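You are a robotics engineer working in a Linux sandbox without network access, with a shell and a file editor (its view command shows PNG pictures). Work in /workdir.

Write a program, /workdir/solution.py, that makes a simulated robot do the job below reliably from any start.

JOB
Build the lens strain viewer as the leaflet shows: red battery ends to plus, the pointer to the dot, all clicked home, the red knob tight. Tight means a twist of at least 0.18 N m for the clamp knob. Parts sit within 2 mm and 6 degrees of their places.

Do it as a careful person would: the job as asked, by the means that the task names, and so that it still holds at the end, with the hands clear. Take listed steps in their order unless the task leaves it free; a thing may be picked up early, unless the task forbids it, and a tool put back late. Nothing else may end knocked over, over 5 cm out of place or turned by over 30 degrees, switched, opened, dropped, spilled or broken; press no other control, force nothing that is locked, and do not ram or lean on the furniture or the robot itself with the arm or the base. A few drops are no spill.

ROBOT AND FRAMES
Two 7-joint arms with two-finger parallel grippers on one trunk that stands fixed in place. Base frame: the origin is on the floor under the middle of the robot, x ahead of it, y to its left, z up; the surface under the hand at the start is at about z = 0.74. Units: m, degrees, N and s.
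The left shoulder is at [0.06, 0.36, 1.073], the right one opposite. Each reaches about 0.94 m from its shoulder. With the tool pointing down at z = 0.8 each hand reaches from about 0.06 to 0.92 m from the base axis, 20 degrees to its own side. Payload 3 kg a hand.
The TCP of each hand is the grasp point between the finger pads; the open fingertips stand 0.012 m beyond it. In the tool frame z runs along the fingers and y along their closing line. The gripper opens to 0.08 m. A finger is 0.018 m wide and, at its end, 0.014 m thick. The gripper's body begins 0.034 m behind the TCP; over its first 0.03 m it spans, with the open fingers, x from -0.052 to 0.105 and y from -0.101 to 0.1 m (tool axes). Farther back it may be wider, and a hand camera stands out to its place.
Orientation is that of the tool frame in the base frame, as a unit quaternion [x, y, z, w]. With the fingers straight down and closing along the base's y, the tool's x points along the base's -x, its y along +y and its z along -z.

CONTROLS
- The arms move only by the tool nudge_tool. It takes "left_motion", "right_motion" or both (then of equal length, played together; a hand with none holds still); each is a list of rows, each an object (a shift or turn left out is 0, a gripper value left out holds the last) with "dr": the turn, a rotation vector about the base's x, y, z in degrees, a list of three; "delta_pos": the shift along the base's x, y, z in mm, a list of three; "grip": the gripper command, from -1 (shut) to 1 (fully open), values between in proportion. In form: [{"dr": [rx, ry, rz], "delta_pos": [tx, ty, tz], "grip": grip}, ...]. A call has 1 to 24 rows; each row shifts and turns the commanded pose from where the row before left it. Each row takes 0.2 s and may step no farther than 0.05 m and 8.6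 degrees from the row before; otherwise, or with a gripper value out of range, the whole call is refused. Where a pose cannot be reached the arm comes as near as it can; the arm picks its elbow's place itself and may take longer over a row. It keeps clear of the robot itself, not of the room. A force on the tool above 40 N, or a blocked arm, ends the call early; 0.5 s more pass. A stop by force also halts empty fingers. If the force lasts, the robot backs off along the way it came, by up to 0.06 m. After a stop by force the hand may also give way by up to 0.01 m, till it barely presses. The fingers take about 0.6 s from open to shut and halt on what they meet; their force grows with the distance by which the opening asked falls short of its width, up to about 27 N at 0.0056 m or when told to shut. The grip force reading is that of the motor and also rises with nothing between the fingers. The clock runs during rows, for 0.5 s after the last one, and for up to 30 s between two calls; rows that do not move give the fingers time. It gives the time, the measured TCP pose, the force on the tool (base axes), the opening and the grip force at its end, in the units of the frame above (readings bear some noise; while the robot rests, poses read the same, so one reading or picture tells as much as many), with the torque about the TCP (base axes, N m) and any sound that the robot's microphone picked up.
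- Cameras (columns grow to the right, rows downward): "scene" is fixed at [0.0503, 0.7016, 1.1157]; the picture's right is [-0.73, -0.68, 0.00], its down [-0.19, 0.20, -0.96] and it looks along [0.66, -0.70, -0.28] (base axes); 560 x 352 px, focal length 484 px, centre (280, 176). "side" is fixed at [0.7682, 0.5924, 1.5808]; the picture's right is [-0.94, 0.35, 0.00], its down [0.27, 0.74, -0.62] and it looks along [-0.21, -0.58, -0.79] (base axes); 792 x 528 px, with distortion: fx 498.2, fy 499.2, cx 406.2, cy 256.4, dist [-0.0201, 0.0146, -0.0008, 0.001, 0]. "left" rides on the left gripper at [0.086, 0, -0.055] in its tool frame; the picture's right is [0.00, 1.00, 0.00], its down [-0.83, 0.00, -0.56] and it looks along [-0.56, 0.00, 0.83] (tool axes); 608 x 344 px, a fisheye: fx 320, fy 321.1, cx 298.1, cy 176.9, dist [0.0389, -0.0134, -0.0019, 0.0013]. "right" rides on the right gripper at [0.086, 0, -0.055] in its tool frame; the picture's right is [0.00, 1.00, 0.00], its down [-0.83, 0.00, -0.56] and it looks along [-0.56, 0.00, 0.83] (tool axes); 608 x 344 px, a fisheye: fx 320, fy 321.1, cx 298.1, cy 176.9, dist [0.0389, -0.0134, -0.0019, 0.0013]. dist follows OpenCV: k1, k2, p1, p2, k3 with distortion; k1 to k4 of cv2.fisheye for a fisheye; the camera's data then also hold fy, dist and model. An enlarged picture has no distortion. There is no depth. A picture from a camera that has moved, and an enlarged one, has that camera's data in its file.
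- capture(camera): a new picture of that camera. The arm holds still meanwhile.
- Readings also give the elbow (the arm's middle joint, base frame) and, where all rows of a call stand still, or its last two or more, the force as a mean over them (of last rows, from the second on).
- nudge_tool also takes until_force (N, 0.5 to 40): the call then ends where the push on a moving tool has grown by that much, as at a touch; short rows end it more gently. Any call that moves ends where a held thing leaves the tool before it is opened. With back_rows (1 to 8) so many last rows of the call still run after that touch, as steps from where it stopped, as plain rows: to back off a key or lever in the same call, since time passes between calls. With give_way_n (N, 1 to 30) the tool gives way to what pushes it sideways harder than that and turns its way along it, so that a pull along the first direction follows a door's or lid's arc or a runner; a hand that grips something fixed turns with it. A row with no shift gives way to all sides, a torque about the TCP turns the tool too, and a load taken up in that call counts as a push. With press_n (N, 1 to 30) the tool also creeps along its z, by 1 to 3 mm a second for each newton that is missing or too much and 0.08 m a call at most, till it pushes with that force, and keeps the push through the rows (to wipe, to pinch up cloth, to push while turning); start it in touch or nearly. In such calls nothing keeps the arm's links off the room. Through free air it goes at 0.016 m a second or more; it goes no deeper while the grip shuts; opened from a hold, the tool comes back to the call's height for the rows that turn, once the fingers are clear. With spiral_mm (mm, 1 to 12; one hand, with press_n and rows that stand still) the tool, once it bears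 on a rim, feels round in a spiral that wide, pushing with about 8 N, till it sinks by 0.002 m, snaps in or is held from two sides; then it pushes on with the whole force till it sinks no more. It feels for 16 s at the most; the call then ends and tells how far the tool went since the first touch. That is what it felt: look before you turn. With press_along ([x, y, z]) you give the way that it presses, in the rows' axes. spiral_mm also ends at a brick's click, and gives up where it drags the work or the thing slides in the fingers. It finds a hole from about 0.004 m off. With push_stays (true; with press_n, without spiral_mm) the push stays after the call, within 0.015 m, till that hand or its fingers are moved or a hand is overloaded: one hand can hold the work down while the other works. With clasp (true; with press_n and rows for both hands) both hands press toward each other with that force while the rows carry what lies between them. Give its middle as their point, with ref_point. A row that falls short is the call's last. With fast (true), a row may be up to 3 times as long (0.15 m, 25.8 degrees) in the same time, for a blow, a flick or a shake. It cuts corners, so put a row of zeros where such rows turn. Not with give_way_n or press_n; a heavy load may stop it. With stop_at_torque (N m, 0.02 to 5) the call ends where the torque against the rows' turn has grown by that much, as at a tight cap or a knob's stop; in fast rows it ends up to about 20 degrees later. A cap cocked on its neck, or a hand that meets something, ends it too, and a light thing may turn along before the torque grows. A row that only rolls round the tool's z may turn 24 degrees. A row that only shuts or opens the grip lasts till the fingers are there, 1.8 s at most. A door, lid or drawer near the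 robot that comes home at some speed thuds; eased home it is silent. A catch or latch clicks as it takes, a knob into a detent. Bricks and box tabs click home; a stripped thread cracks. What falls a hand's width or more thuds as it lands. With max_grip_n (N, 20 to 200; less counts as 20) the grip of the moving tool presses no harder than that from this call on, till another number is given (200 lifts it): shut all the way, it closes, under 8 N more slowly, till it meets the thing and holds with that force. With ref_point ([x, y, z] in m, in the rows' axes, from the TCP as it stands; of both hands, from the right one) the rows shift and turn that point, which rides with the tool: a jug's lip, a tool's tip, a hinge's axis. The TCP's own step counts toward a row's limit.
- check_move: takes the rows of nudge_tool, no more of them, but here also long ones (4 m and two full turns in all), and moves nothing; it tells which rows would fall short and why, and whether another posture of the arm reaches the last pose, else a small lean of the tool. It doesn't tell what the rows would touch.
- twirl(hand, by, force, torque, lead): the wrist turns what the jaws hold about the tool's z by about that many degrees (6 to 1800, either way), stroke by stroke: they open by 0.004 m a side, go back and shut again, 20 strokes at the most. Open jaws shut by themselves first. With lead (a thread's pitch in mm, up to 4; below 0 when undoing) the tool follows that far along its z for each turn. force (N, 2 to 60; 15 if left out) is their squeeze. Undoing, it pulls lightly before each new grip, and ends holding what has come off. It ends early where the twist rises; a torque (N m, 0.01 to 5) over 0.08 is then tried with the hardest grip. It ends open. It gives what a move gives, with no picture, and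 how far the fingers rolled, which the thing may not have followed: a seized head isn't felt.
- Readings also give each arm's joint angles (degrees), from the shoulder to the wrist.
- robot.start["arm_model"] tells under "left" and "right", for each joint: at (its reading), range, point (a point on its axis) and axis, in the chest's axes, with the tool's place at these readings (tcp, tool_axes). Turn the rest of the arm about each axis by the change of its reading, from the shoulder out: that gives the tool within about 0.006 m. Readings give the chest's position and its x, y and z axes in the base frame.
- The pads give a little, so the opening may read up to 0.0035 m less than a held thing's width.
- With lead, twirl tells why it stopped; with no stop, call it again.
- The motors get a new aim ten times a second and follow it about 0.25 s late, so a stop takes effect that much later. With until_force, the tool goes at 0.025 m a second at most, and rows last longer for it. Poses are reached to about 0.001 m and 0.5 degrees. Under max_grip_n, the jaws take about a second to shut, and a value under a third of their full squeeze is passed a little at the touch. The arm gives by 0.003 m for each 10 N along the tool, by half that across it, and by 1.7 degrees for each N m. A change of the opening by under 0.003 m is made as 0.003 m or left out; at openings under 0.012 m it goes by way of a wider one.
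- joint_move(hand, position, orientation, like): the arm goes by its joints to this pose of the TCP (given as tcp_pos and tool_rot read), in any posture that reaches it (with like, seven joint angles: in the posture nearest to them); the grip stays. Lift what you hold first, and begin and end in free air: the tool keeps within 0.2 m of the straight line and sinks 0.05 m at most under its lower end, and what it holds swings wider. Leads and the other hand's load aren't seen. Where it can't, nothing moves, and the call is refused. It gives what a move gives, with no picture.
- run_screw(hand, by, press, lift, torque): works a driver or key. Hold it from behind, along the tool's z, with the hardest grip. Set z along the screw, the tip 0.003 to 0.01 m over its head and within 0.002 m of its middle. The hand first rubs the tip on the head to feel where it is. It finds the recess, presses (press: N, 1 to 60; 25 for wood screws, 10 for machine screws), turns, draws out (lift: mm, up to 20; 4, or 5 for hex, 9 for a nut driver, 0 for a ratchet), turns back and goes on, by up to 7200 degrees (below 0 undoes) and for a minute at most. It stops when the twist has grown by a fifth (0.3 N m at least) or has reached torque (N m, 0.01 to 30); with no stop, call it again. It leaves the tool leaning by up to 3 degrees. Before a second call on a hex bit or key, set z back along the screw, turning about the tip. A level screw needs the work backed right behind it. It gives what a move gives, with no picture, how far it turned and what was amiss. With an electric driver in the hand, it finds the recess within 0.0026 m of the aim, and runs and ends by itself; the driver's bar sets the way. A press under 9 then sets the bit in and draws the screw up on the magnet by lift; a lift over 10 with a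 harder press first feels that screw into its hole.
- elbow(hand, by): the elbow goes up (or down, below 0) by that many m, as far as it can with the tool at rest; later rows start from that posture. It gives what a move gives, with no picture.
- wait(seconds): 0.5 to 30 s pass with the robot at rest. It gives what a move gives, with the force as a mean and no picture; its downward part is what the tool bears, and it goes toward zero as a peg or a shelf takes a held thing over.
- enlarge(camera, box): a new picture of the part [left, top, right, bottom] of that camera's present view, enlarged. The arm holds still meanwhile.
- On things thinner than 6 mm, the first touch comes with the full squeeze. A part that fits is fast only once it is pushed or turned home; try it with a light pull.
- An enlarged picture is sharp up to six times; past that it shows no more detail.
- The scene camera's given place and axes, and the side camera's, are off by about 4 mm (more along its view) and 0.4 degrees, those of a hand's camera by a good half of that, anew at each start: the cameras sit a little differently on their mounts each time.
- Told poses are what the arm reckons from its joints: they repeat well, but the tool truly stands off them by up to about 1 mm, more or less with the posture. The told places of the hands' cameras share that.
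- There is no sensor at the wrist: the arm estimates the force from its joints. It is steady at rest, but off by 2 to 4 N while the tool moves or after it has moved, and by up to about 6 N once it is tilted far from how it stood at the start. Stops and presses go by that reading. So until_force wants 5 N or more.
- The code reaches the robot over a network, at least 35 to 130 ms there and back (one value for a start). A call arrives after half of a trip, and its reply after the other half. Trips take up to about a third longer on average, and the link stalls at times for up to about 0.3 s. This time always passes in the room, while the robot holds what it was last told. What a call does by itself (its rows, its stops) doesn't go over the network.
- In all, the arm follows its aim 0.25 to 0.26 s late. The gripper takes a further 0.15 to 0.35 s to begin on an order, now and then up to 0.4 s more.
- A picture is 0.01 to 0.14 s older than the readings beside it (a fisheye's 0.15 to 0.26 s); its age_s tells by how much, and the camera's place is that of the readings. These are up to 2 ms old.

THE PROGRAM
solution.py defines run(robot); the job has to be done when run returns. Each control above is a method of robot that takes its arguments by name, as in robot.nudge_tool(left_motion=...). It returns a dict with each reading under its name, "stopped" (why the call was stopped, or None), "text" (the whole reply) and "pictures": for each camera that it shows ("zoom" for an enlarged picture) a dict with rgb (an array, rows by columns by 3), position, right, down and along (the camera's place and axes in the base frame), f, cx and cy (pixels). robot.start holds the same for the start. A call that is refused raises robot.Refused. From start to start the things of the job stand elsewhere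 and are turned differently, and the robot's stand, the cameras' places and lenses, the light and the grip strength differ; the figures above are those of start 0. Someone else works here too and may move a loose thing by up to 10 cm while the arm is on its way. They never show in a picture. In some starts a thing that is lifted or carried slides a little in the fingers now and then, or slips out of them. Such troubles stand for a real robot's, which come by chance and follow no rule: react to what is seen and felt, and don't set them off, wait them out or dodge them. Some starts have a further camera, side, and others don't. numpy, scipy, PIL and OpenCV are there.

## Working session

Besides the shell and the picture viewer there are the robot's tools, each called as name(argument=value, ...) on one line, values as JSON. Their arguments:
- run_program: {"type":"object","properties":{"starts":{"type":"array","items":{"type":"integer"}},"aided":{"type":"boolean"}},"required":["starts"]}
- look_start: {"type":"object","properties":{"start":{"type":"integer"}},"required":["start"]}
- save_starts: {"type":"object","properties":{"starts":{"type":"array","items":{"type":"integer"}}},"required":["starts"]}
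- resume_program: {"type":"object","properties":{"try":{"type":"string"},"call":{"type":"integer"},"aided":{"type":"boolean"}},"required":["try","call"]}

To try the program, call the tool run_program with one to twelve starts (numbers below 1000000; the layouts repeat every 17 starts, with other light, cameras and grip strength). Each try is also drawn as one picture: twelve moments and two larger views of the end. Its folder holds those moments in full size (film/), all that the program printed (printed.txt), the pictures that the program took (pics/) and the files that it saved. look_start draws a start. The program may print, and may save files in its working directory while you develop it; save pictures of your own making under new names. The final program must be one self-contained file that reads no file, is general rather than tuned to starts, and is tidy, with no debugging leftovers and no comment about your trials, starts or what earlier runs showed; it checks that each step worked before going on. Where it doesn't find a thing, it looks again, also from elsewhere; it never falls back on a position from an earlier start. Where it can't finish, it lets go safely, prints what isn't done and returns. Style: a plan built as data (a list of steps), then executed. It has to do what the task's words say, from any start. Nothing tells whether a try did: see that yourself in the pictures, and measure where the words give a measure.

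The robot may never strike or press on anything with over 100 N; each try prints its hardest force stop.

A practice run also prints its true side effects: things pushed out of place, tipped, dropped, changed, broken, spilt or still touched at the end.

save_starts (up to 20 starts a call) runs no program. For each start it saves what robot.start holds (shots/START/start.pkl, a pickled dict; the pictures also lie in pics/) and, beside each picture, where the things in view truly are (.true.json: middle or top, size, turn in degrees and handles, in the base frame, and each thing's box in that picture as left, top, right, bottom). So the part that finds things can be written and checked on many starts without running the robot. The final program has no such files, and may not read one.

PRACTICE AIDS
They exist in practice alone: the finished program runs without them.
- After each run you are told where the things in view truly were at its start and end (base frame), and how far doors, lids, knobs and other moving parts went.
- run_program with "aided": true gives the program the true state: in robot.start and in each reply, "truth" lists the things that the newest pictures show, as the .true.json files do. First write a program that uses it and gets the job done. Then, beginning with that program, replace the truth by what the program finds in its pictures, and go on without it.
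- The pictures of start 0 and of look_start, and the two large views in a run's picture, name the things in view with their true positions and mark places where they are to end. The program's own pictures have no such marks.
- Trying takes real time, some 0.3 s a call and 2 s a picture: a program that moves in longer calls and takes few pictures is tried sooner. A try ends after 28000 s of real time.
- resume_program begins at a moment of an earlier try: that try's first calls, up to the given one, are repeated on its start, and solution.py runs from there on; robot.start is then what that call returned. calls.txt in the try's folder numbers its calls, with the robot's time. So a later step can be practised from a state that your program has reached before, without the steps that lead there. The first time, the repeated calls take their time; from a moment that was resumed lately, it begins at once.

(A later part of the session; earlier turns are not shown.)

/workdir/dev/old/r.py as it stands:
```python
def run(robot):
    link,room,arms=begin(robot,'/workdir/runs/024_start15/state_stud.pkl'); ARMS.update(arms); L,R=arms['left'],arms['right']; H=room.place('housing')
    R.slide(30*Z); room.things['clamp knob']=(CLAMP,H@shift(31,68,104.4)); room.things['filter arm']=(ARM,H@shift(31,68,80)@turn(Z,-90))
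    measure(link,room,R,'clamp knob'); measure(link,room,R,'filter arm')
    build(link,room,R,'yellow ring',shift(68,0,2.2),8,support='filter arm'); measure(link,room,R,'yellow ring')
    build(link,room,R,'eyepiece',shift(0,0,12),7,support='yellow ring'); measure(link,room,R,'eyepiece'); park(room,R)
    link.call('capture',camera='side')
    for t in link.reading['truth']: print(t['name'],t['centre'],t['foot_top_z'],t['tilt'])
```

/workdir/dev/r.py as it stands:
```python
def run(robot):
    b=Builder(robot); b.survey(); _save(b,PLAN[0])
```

```bash
cd /workdir && cat src/g_arm.py src/h_room.py
```

```text
# ---------------------------------------------------------------- an arm

class Trouble(Exception):
    """A move or a step did not go as planned."""


class Lost(Trouble):
    """A trouble against which another attempt won't help."""


STILL = {"delta_pos": [0, 0, 0]}
# A held part, its pose in the tool frame and its width between the fingers.
Load = namedtuple("Load", "name shape T width")


class Chain:
    """The joints of one arm. Its postures keep the elbow near its highest."""
    READINESS = np.array([1, 1, 0.05, 1, 0.5, 1, 1])

    def __init__(self, model, chest):
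        self.at = np.array(model["at"])
        self.low, self.high = np.array(model["range"]).T
        self.low[3] = 22
        self.points = apply(chest, np.array(model["point"]) * 1000)
        self.axes = unit(model["axis"]) @ chest[:3, :3].T
        x, _, z = model["tool_axes"]
        self.tool = chest @ frame(np.array(model["tcp"]) * 1000, z, np.array(x))

    def forward(self, joints):
        """The tool's pose, and a point on the axis and the axis of each joint."""
        turns = Rotation.from_rotvec(self.axes * np.radians(joints - self.at)[:, None]).as_matrix()
        T, points, axes = np.eye(4), np.empty((7, 3)), np.empty((7, 3))
        for k, (p, R) in enumerate(zip(self.points, turns)):
            points[k], axes[k] = T[:3, :3] @ p + T[:3, 3], T[:3, :3] @ self.axes[k]
            T = T @ pose(p - R @ p, R)
        return T @ self.tool, points, axes

    def guess(self, goal):
        joints = np.array([0, 20, 0, 105, 0, 60, 0.0])
        joints[0] = heading(goal[:3, 3] - self.points[0]) * np.sign(self.axes[0, 2])
        joints[6] = wrap(heading(goal[:3, 1]) - heading(self.forward(joints)[0][:3, 1])) * np.sign(self.axes[6, 2])
        return joints

    def solve(self, goal, slack=6, near=None):
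        """The joint angles for a tool pose, or None where a joint would have less than that slack."""
        joints = self.guess(goal) if near is None else np.array(near)
        for _ in range(40):
            T, points, axes = self.forward(joints)
            miss = np.r_[(goal[:3, 3] - T[:3, 3]) / 300, cv2.Rodrigues(goal[:3, :3] @ T[:3, :3].T)[0].ravel()]
            if np.abs(miss).max() < 0.003:
                middle = (self.low + self.high) / 2
                joints = wrap(joints - middle) + middle
                return joints if self.slack(joints) > slack else None
            J = np.c_[np.cross(axes, T[:3, 3] - points) / 300, axes].T
            step = np.degrees(self.READINESS * (np.linalg.solve(J * self.READINESS @ J.T + 1e-3 * np.eye(6), miss) @ J))
            joints += step * min(1, 20 / np.abs(step).max())
        return None

    def slack(self, joints):
        return np.minimum(joints - self.low, self.high - joints).min()

    def links(self, joints):
        """Centres and radii of balls that cover the elbow, the forearm and the wrist."""
        tool, points, axes = self.forward(joints)
        elbow = [points[3] + 65 * axes[3], points[3] - 65 * axes[3]]
        forearm = np.linspace(points[3], points[4], 6)
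        wrist = [points[5] + 70 * axes[5], points[5] - 55 * axes[5], apply(tool, (0, 0, -210))]
        return np.r_[elbow, forearm, wrist], np.r_[np.full(8, 68), 58, 58, 58]


class Arm:
    """One arm with its gripper and camera.

    `aim` follows the pose that the arm was last told to hold, `mount` is how far the camera sits off its told place,
    and `idle` is the force that the arm read before its last touch.
    """

    def __init__(self, link, side):
        self.link, self.side = link, side
        self.out = 1 if side == "left" else -1
        start = link.robot.start
        chest = pose(np.array(start["chest position"]) * 1000, np.array(start["chest axes"]).T)
        self.chain = Chain(start["arm_model"][side], chest)
        self.lens = start["pictures"][side]
        self.mount, self.cast = np.eye(4), None
        self.aim, self.idle = self.tool, np.zeros(3)
        self.load = None

    def reading(self, name):
        return np.array(self.link.reading[f"{self.side}_{name}"], float)

    @property
    def tool(self):
        return pose(self.reading("tcp_pos") * 1000, Rotation.from_quat(self.reading("tool_rot")).as_matrix())

    @property
    def joints(self):
        return self.reading("joint angles")

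    @property
    def gap(self):
        return float(self.reading("finger_gap")) * 1000

    @property
    def holds(self):
        return self.load is not None and self.gap > self.load.width / 2

    def nudge(self, rows, **options):
        """Plays rows; gives the reason of an early end, or None."""
        for first in range(0, len(rows), 24):
            self.link.call("nudge_tool", **{f"{self.side}_motion": rows[first:first + 24]}, **options)
            if self.link.reading["stopped"]:
                self.aim = self.tool
                return self.link.reading["stopped"]
        return None

    def rows_through(self, poses, step):
        rows, here = [], self.aim
        for goal in poses:
            move = np.r_[goal[:3, 3] - here[:3, 3], untwist(goal @ inverse(here))[3:]]
            count = int(np.ceil(max(np.linalg.norm(move[:3]) / step, np.linalg.norm(move[3:]) / 8, 1e-6)))
            rows += [{"delta_pos": list(move[:3] / count), "dr": list(move[3:] / count)}] * count
            here = goal
        return rows

    def follow(self, poses, step=40, **options):
        """Moves through the poses; gives the reason of an early end, or None."""
        rows = self.rows_through(poses, step)
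        self.aim = poses[-1]
        return self.nudge(rows, **options)

    def move(self, poses, step=40, **options):
        """Moves through free air and makes sure of the arrival."""
        for _ in range(3):
            stop = self.follow(poses, step, **options)
            if stop:
                raise Trouble(f"the {self.side} arm was stopped: {stop}")
            distance, turned = apart(self.tool, poses[-1])
            if distance < 2.5 and turned < 1.5:
                return
            self.aim, poses = self.tool, poses[-1:]
            if distance > 25 or turned > 8:
                break
        raise Trouble(f"the {self.side} arm fell short of its pose")

    def swing(self, joints, goal):
        """Goes by the joints to a pose in free air, in that posture; where this is refused, the same way by rows."""
        try:
            self.link.call("joint_move", hand=self.side, position=list(goal[:3, 3] / 1000), like=list(joints),
                           orientation=list(Rotation.from_matrix(goal[:3, :3]).as_quat()))
        except Trouble:
            way = [self.chain.forward(each)[0] for each in np.linspace(self.joints, joints, 7)[1:-1]]
            return self.move([*way, goal], 25)
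        self.aim = goal
        if self.link.reading["stopped"] or apart(self.tool, goal)[0] > 10:
            self.aim = self.tool
            raise Trouble(f"the {self.side} arm was stopped: {self.link.reading['stopped']}")

    def slide(self, by, step=10, **options):
        return self.follow([shift(*by) @ self.aim], step, **options)

    def trim(self, goal, within=0.3, free=None, tries=5):
        """Works off what the arm misses of a pose close by, but for a miss along `free`."""
        for attempt in range(tries):
            miss = goal[:3, 3] - self.tool[:3, 3]
            spin = untwist(goal @ inverse(self.tool))[3:]
            across = miss if free is None else miss - free * (miss @ free)
            if np.linalg.norm(across) < within and np.linalg.norm(miss) < 1.2 and np.linalg.norm(spin) < 0.5:
                return
            gain = 1.0 if attempt == 0 and np.linalg.norm(miss) > 1.5 else 0.7
            axes = twist(np.r_[0, 0, 0, gain * spin])[:3, :3] @ self.aim[:3, :3]
            self.follow([pose(self.aim[:3, 3] + gain * miss, axes)], 5)

    def rest(self, rows=2):
        self.nudge([STILL] * rows)

    def feel(self, by, force=7, step=2):
        """Slides till the push grows by that force; tells whether it did."""
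        self.idle = self.reading("force")
        stop = self.slide(by, step, until_force=force)
        if self.load and not self.holds:
            raise Trouble(f"the {self.load.name} slipped out of the fingers")
        return stop is not None

    def press(self, enough):
        """Pushes down ever harder, till that is enough or the push is 31 N; tells whether it was enough.

        Under load the arm gives outward about its shoulder, which would jam the part, so it is steered against that.
        """
        if enough():
            return True
        self.rest(2)
        start = self.tool[:3, 3]
        out = (start - self.chain.points[0]) * (1, 1, 0)
        way = -Z - out * (self.chain.points[0, 2] - start[2]) / (out @ out)
        for _ in range(16):
            force = self.reading("force")
            if enough() or np.linalg.norm(force) > 31:
                break
            aside = 0.7 * (start - self.tool[:3, 3] + 0.25 * (force - self.idle)) * (1, 1, 0)
            rows = self.rows_through([shift(*2 * way + aside) @ self.aim], 1.2)
            self.aim = shift(*2 * way + aside) @ self.aim
            self.nudge(rows + [STILL] * 2)
        self.follow([pose(self.tool[:3, 3], self.aim[:3, :3])], 3)
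        return enough()

    def open_to(self, gap):
        """Moves the fingers; once more if they were halted by a stop. Tells whether they got their way."""
        return any(self.nudge([{"grip": float(np.clip(gap / 40 - 1, -1, 1))}]) is None for _ in range(2))

    def look(self, point, radius):
        """An enlarged picture of what lies within the radius of a point."""
        lens = self.lens
        p = apply(inverse(self.tool @ LENS @ self.mount), point)
        off = np.arctan2(np.hypot(p[0], p[1]), p[2])
        bent = off * (1 + sum(k * off ** (2 * i + 2) for i, k in enumerate(lens["dist"])))
        middle = np.array([lens["cx"], lens["cy"]]) + lens["f"] * bent * unit(p[:2])
        size = np.array(lens["rgb"].shape[1::-1], float)
        middle = np.clip(middle, 12, size - 12)
        half = np.minimum(max(45, lens["f"] * np.arctan(radius / np.linalg.norm(p))), np.minimum(middle, size - middle))
        box = [float(v) for v in np.r_[middle - half, middle + half].round(2)]
        picture = self.link.robot.enlarge(camera=self.side, box=box)["pictures"]["zoom"]
        view = View(picture)
        view.tool = pose(self.tool[:3, 3], (view.T @ inverse(LENS))[:3, :3])
        view.T = view.tool @ LENS @ self.mount
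        if self.cast is None:
            self.cast = table_tint(view.rgb)
        view.hand, view.cast = fingers(view.tool, self.gap), self.cast
        return view


class Link:
    """The robot, its newest readings and the number of clicks that it has heard."""

    def __init__(self, robot):
        self.robot, self.reading, self.clicks = robot, robot.start, 0

    def call(self, name, **arguments):
        try:
            self.reading = getattr(self.robot, name)(**arguments)
        except self.robot.Refused as refusal:
            raise Trouble(f"{name} was refused: {refusal}") from None
        self.clicks += any(word in str(self.reading.get("heard")) for word in ("snap", "click"))
        return self.reading


# ---------------------------------------------------------------- the room and the ways through it

class Room:
    """What is known to stand on the table, as (shape, pose) by name, the table's outline and the parts built in.

    `lain` holds the poses in which the part in work has lain so far, and `tried` the tool poses that gripped it.
    """

    def __init__(self):
        self.things, self.area, self.built = {}, None, []
        self.lain, self.tried = [], []

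    def bodies(self, *but):
        return [body for name, body in self.things.items() if name not in but]

    def place(self, name):
        return self.things[name][1]

    def middle(self, name):
        return apply(self.place(name), self.things[name][0].middle)

    def riders(self):
        """The built parts as bodies in the housing's frame."""
        return [(self.things[name][0], inverse(self.place("housing")) @ self.place(name)) for name in self.built]

    def put_housing(self, T):
        self.things.update({name: (shape, T @ at) for name, (shape, at) in zip(self.built, self.riders())})
        self.things["housing"] = (HOUSING, T)

    def correct(self, name, T):
        if name == "housing":
            self.put_housing(T)
        else:
            self.things[name] = (self.things[name][0], T)

    def space(self, points, *but, limit=22):
        """How far each point is from anything. A wall is to the table's right, and another table to its left."""
        space = np.minimum(clearance(points, self.bodies(*but), limit), points[:, 2] - TABLE_HEIGHT)
        if self.area is None:
            return space
        left = np.maximum(self.area[:, 1].max() - points[:, 1], points[:, 2] - TABLE_HEIGHT - 200)
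        return np.minimum(space, np.minimum(points[:, 1] - self.area[:, 1].min(), left))

    def hand_space(self, tool, gap, *but):
        """The least space round the fingers, or round the palm, which is to keep 3 mm farther off."""
        space = self.space(apply(tool, finger_points(gap)), *but).min()
        return space if space < 0 else min(space, self.space(apply(tool, PALM.points), *but).min() - 3)

    def open_above(self, tool, gap, *but):
        """Whether the hand can sink from high up to just over a pose."""
        return all(self.hand_space(shift(z=up) @ tool, gap, *but) > 1 for up in (20, 38, 58, 80, 105, 135))

    def load_space(self, arm, tool):
        return self.space(apply(tool @ arm.load.T, arm.load.shape.points)).min() if arm.load else np.inf

    def arm_space(self, arm, joints):
        centres, radii = arm.chain.links(joints)
        return (self.space(centres, limit=90) - radii).min()

    def posture(self, arm, tool):
        """The joint angles with which the arm reaches the pose and keeps clear, or None."""
        joints = arm.chain.solve(tool)
        return joints if joints is not None and self.arm_space(arm, joints) > 5 else None

    def route(self, arm, goal):
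        """The lowest clear way to the goal: the pose to rise to, the pose to sink from, and the postures for them.

        Both poses are above any loose part, so that one which is not on record is not struck. If need be, they also
        lie inward, away from a wall.
        """
        def space(tool):
            return min(self.hand_space(tool, arm.gap), self.load_space(arm, tool))

        points = np.r_[finger_points(arm.gap), PALM.points]
        if arm.load:
            points = np.r_[points, apply(arm.load.T, arm.load.shape.points)]
        ups = [max(0, TABLE_HEIGHT + 52 - apply(T, points)[:, 2].min()) for T in (arm.aim, goal)]
        least = min(0, self.arm_space(arm, arm.joints) - 4)
        for inward, rise in product((0, 40), (0, 15, 30, 50, 75, 105, 140, 180, 230, 290)):
            height = min(arm.aim[2, 3], goal[2, 3]) + rise
            first, last = (shift(0, -inward * np.sign(T[1, 3]), max(up, height - T[2, 3])) @ T
                           for up, T in zip(ups, (arm.aim, goal)))
            ends = arm.chain.solve(first, -3, arm.joints), arm.chain.solve(last, 2)
            if ends[0] is None or ends[1] is None:
                continue
            count = int(max(np.abs(ends[1] - ends[0]).max() / 8, apart(first, last)[0] / 20)) + 2
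            legs = [(last, goal), (first, arm.aim)] if inward else [(last, goal)]
            if all(space(arm.chain.forward(joints)[0]) > 12 and self.arm_space(arm, joints) > least
                   for joints in np.linspace(*ends, count)) \
                    and all(space(blend(high, low, share)) > min(0.5, space(low) - 0.5)
                            for high, low in legs for share in (0.25, 0.5, 0.75, 0.9)):
                return first, last, ends
        raise Trouble(f"the {arm.side} arm has no clear way")

    def vantages(self, arm, point, distance, count, *but, pitches=(0, -14, 16)):
        """Tool poses, with little travel between them, from which the camera sees a point from different sides."""
        around = point + grid((-8, 8), (-8, 8), [4])
        options = []
        for pitch in pitches:
            for yaw in range(0, 360, 20):
                tool = looking_at(point, distance, yaw, pitch)
                eye = apply(tool, LENS[:3, 3])
                joints = self.posture(arm, tool) if self.hand_space(tool, 80) > 13 else None
                if joints is not None and arm.chain.slack(joints) > 10:
                    shown = in_sight(around, eye, self.bodies(*but)).mean()
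                    options.append((tool, joints, eye - point, 100 * shown - (pitch - pitches[0]) ** 2 / 45))
        chosen, joints = [], arm.joints
        while options and len(chosen) < count:
            scores = [worth - np.abs(other - joints).max() / 8 + min([55] + [angle(way, c[2]) for c in chosen])
                      for _, other, way, worth in options]
            chosen.append(options.pop(int(np.argmax(scores))))
            joints = chosen[-1][1]
        return [option[0] for option in chosen]
```

```bash
cd /workdir && cat dev/hooks.py dev/drop2.py dev/mk.sh dev/sub.py
```

```text
# ---- dev hooks (not in the final program)
import pickle, os, time, sys
np.set_printoptions(precision=1,suppress=True,linewidth=220)
DEV=dict(calls=0,looks=0,tag='',b=None,start=None,resume=None,t0=time.time())
NM={'battery':'battery','cover':'battery cover','dimmer knob':'dimmer knob','lamp':'lamp module','diffuser cup':'diffuser cup','teal ring':'teal filter ring','column':'square column','filter arm':'filter arm','clamp knob':'clamp knob','yellow ring':'yellow filter ring','eyepiece':'eyepiece'}
_LOGF=open('log.txt','w')
def LOG(*a): print('[%d %.0f]'%(DEV['calls'],DEV['b'].link.reading['clock'] if DEV['b'] else 0),*a,file=_LOGF,flush=True)
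_print=print
def print(*a,**k):
    _print(*a,**k)
    if 'file' not in k: LOG('##',*a)
def vs_truth(name,T):
    kind=kind_of(name); c=apply(T,kind.shape.middle-[0,0,3.9*(kind.shape is LAMP)]); L=[t for t in DEV['b'].link.reading.get('truth') or [] if t['name']==NM[kind.name]]
    s='at %s tilt %.0f yaw %.0f'%(c.round(),angle(T[:3,2],Z),heading(T[:3,0]))
    if not L: return s
    t=min(L,key=lambda t:np.linalg.norm(np.array(t['centre'])*1000-c)); return s+' | err %s true tilt %s yaw %.0f'%((c-np.array(t['centre'])*1000).round(1),t['tilt'],t['yaw'])
_look=Arm.look
def _logged_look(self,point,radius):
    v=_look(self,point,radius); DEV['calls']+=1; b=DEV['b']
    e=dict(tag=DEV['tag']+':'+sys._getframe(1).f_code.co_name,side=self.side,T=v.T,tool=v.tool,gap=self.gap,f=v.f,centre=v.centre,mount=self.mount,point=np.array(point),radius=radius,call=DEV['calls'],cast=v.cast,
           clock=self.link.reading['clock'],truth=self.link.reading.get('truth'),joints=self.joints,load=self.load and (self.load.name,self.load.T),things={n:T for n,(s,T) in b.room.things.items()},area=b.room.area)
    with open('log.pkl','ab') as f: pickle.dump(e,f)
    v.index=DEV['looks']; DEV['looks']+=1
    return v
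Arm.look=_logged_look
_call=Link.call
def _logged_call(self,name,**k):
    try: r=_call(self,name,**k)
    finally: DEV['calls']+=1
    odd=[l for l in r['text'].split('\n') if 'leant' in l or l.startswith('heard') or (l.startswith('stopped') and 'as much as was asked' not in l)]
    if odd or name=='twirl' or 'spiral_mm' in k: LOG('    !',name,[l for l in r['text'].split('\n') if not l.startswith(('left','right','chest','clock','truth','stops so'))],*([np.array(r[k['hand']+'_tcp_pos'])*1000,r[k['hand']+'_moment']] if name=='twirl' else []))
    return r
Link.call=_logged_call
_fit=fit
def fit(shape,start,views,*a,**k):
    m=_fit(shape,start,views,*a,**k); f=sys._getframe(1); who=f.f_code.co_name
    if who=='<genexpr>': who=f.f_back.f_code.co_name
    if who in('pick','sight_support','fit_housing'):
        LOG('    fit',who,'#'+','.join(str(v.index) for v in views),'%.2f'%m.share,np.r_[apply(m.T,shape.middle)-apply(start,shape.middle),untwist(m.T@inverse(start))[3:]])
    return m
_fit_about=fit_about
def fit_about(shape,start,views,*a,**k):
    m=_fit_about(shape,start,views,*a,**k); who=sys._getframe(1).f_code.co_name
    if who in('sight_support','fit_housing'): LOG('    fit',who,'#'+','.join(str(v.index) for v in views),'%.2f'%m.share,np.r_[apply(m.T,shape.middle)-apply(start,shape.middle),untwist(m.T@inverse(start))[3:]])
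    return m
_likeliest=likeliest
def likeliest(views,kind,starts,*a,**k):
    m=_likeliest(views,kind,starts,*a,**k); c=kind.shape.middle
    LOG('    fit',sys._getframe(1).f_code.co_name,'#'+','.join(str(v.index) for v in views),'%.2f'%m.share,np.r_[apply(m.T,c)-apply(starts[0],c),untwist(m.T@inverse(starts[0]))[3:]])
    return m
def wrapm(cls,name,after=None,before=None):
    f=getattr(cls,name)
    def g(self,*a,**k):
        if before: before(self,*a,**k)
        t=time.process_time(); r=f(self,*a,**k)
        if after: after(self,r,time.process_time()-t,*a,**k)
        return r
    setattr(cls,name,g)
def _init(self,r,t,robot):
    DEV['b']=self
    if DEV['resume']:
        st=DEV['resume']; SHP={'housing':HOUSING,'left board':LEFT_BOARD,'right board':RIGHT_BOARD,'leaflet':LEAFLET}
        self.room.things={n:(SHP.get(n) or kind_of(n).shape,T) for n,T in st['things'].items()}; self.room.area=st['area']; self.room.built=list(st['built']); DEV['calls']=st['calls']
        for a in self.arms:
            a.mount,a.cast,a.aim=st['arms'][a.side]; a.aim=a.tool if a.aim is None else a.aim; self.calibrated.add(a)
            if a.side in st['parked']: self.parked.add(a)
def _pre_init(self,robot):
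    if DEV['resume']:
        for k in('arm_model','pictures'): robot.start[k]=DEV['resume']['start'][k]
    DEV['start']=dict(robot.start)
wrapm(Builder,'__init__',_init,_pre_init)
def _save(self,step):
    DEV['tag']=step.part; LOG('=====',step.part,'real %.0f'%(time.time()-DEV['t0']))
    pickle.dump(dict(things={n:T for n,(s,T) in self.room.things.items()},area=self.room.area,built=self.room.built,calls=DEV['calls'],parked=[a.side for a in self.parked],
        arms={a.side:(a.mount,a.cast,a.aim) for a in self.arms},start=DEV['start']),open('state_%s.pkl'%step.part.replace(' ','_'),'wb'))
wrapm(Builder,'fetch',before=_save)
wrapm(Scout,'calibrate',lambda s,r,t,arm,v:LOG('  calibrate',arm.side,r,untwist(arm.mount),untwist(s.room.place('housing'))))
wrapm(Scout,'spot',lambda s,r,t,name,v,h,*a:LOG('  spot',name,h,'#%d..'%v[0].index,'%.0fs'%t,'rating %.2f'%r,vs_truth(name,s.room.place(name)) if name in s.room.things else 'MISSING'))
wrapm(Scout,'inspect',lambda s,r,t,name:LOG('  inspect',name,r and '#'+','.join(str(v.index) for v in r),'%.0fs'%t,vs_truth(name,s.room.place(name)) if r else 'MISSING'))
wrapm(Builder,'choose',lambda s,r,t,step,m:LOG('  choose',type(r[0]).__name__,r[0].arm.side,'%.0fs price %.0f play %.0f tilt %.0f>%.0f'%(t,r[1].price,r[1].opening-r[1].width,angle((s.room.place(r[0].name)@r[1].grip)[:3,2],-Z),angle((r[1].goal@r[1].grip)[:3,2],-Z)),'goal',r[1].goal[:3,3].round(),'tilt %.0f'%angle(r[1].goal[:3,2],Z)))
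wrapm(Builder,'pick',lambda s,r,t,e,h,v:LOG('  picked gap %.1f/%.1f'%(e.arm.gap,h.width)))
wrapm(Builder,'lower',lambda s,r,t,arm,step,goal,feeling:LOG('  lower',r,'height %.1f'%s.height(arm,goal),'off',((arm.tool@arm.load.T)[:2,3]-goal[:2,3]),arm.reading('force')))
_press=Arm.press
def _logged_press(self,enough):
    F=[]; z=self.tool[:3,3]
    def e(): F.append(self.reading('force')); return enough()
    r=_press(self,e); F=np.array(F); LOG('  push',r,'steps %d'%(len(F)-2),'moved',self.tool[:3,3]-z,'max',F[np.abs(F).argmax(0),range(3)]); return r
Arm.press=_logged_press
wrapm(Builder,'confirm',lambda s,r,t,arm,step,goal:LOG('  confirmed',vs_truth(step.part,s.room.place(step.part))))
def resume(path):
    """dev/r.py calls this; then resume_program at the call number that the state holds"""
    DEV['resume']=st=pickle.load(open(path,'rb')); PLAN[:]=[s for s in PLAN if s.part not in st['built']]
def resume_at(run,part,view,calls):
    """as resume, with the things of a logged view"""
    resume('/workdir/runs/%s/state_%s.pkl'%(run,part)); st=DEV['resume']; f=open('/workdir/runs/%s/log.pkl'%run,'rb')
    for _ in range(view+1): e=pickle.load(f)
    st['things']=e['things']; st['calls']=calls
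    st['arms']={s:(m,c,None if s==e['side'] else a) for s,(m,c,a) in st['arms'].items()}
# stress test: lets some parts fall just over their seat
_sight_seat=Builder.sight_seat; DROPPED=set()
def _dropping(self,arm,step,spin):
    if 'rng' not in DEV: DEV['rng']=np.random.default_rng(int(abs(DEV['start']['pictures']['left']['rgb'].astype(int).sum()))%100000)
    rng=DEV['rng']
    if step.part not in DROPPED:
        DROPPED.add(step.part)
        if rng.random()<(0.3 if step.part.startswith('battery') else 0.55):
            h=step.entry+rng.uniform(12,50); T=shift(z=h)@self.seat(step)@spin@inverse(arm.load.T)
            arm.follow([T],8,until_force=10)
            arm.open_to(arm.gap+8); arm.rest(3); arm.open_to(0); raise Trouble('DROP TEST from %.0f'%h)
    return _sight_seat(self,arm,step,spin)
Builder.sight_seat=_dropping
#!/bin/bash
cd /workdir; cat src/[a-y]_*.py dev/hooks.py "$@" > solution.py
def sub(p,a,b):
    p='/workdir/'+p; s=open(p).read(); assert s.count(a)==1,(p,s.count(a),a); open(p,'w').write(s.replace(a,b))
```

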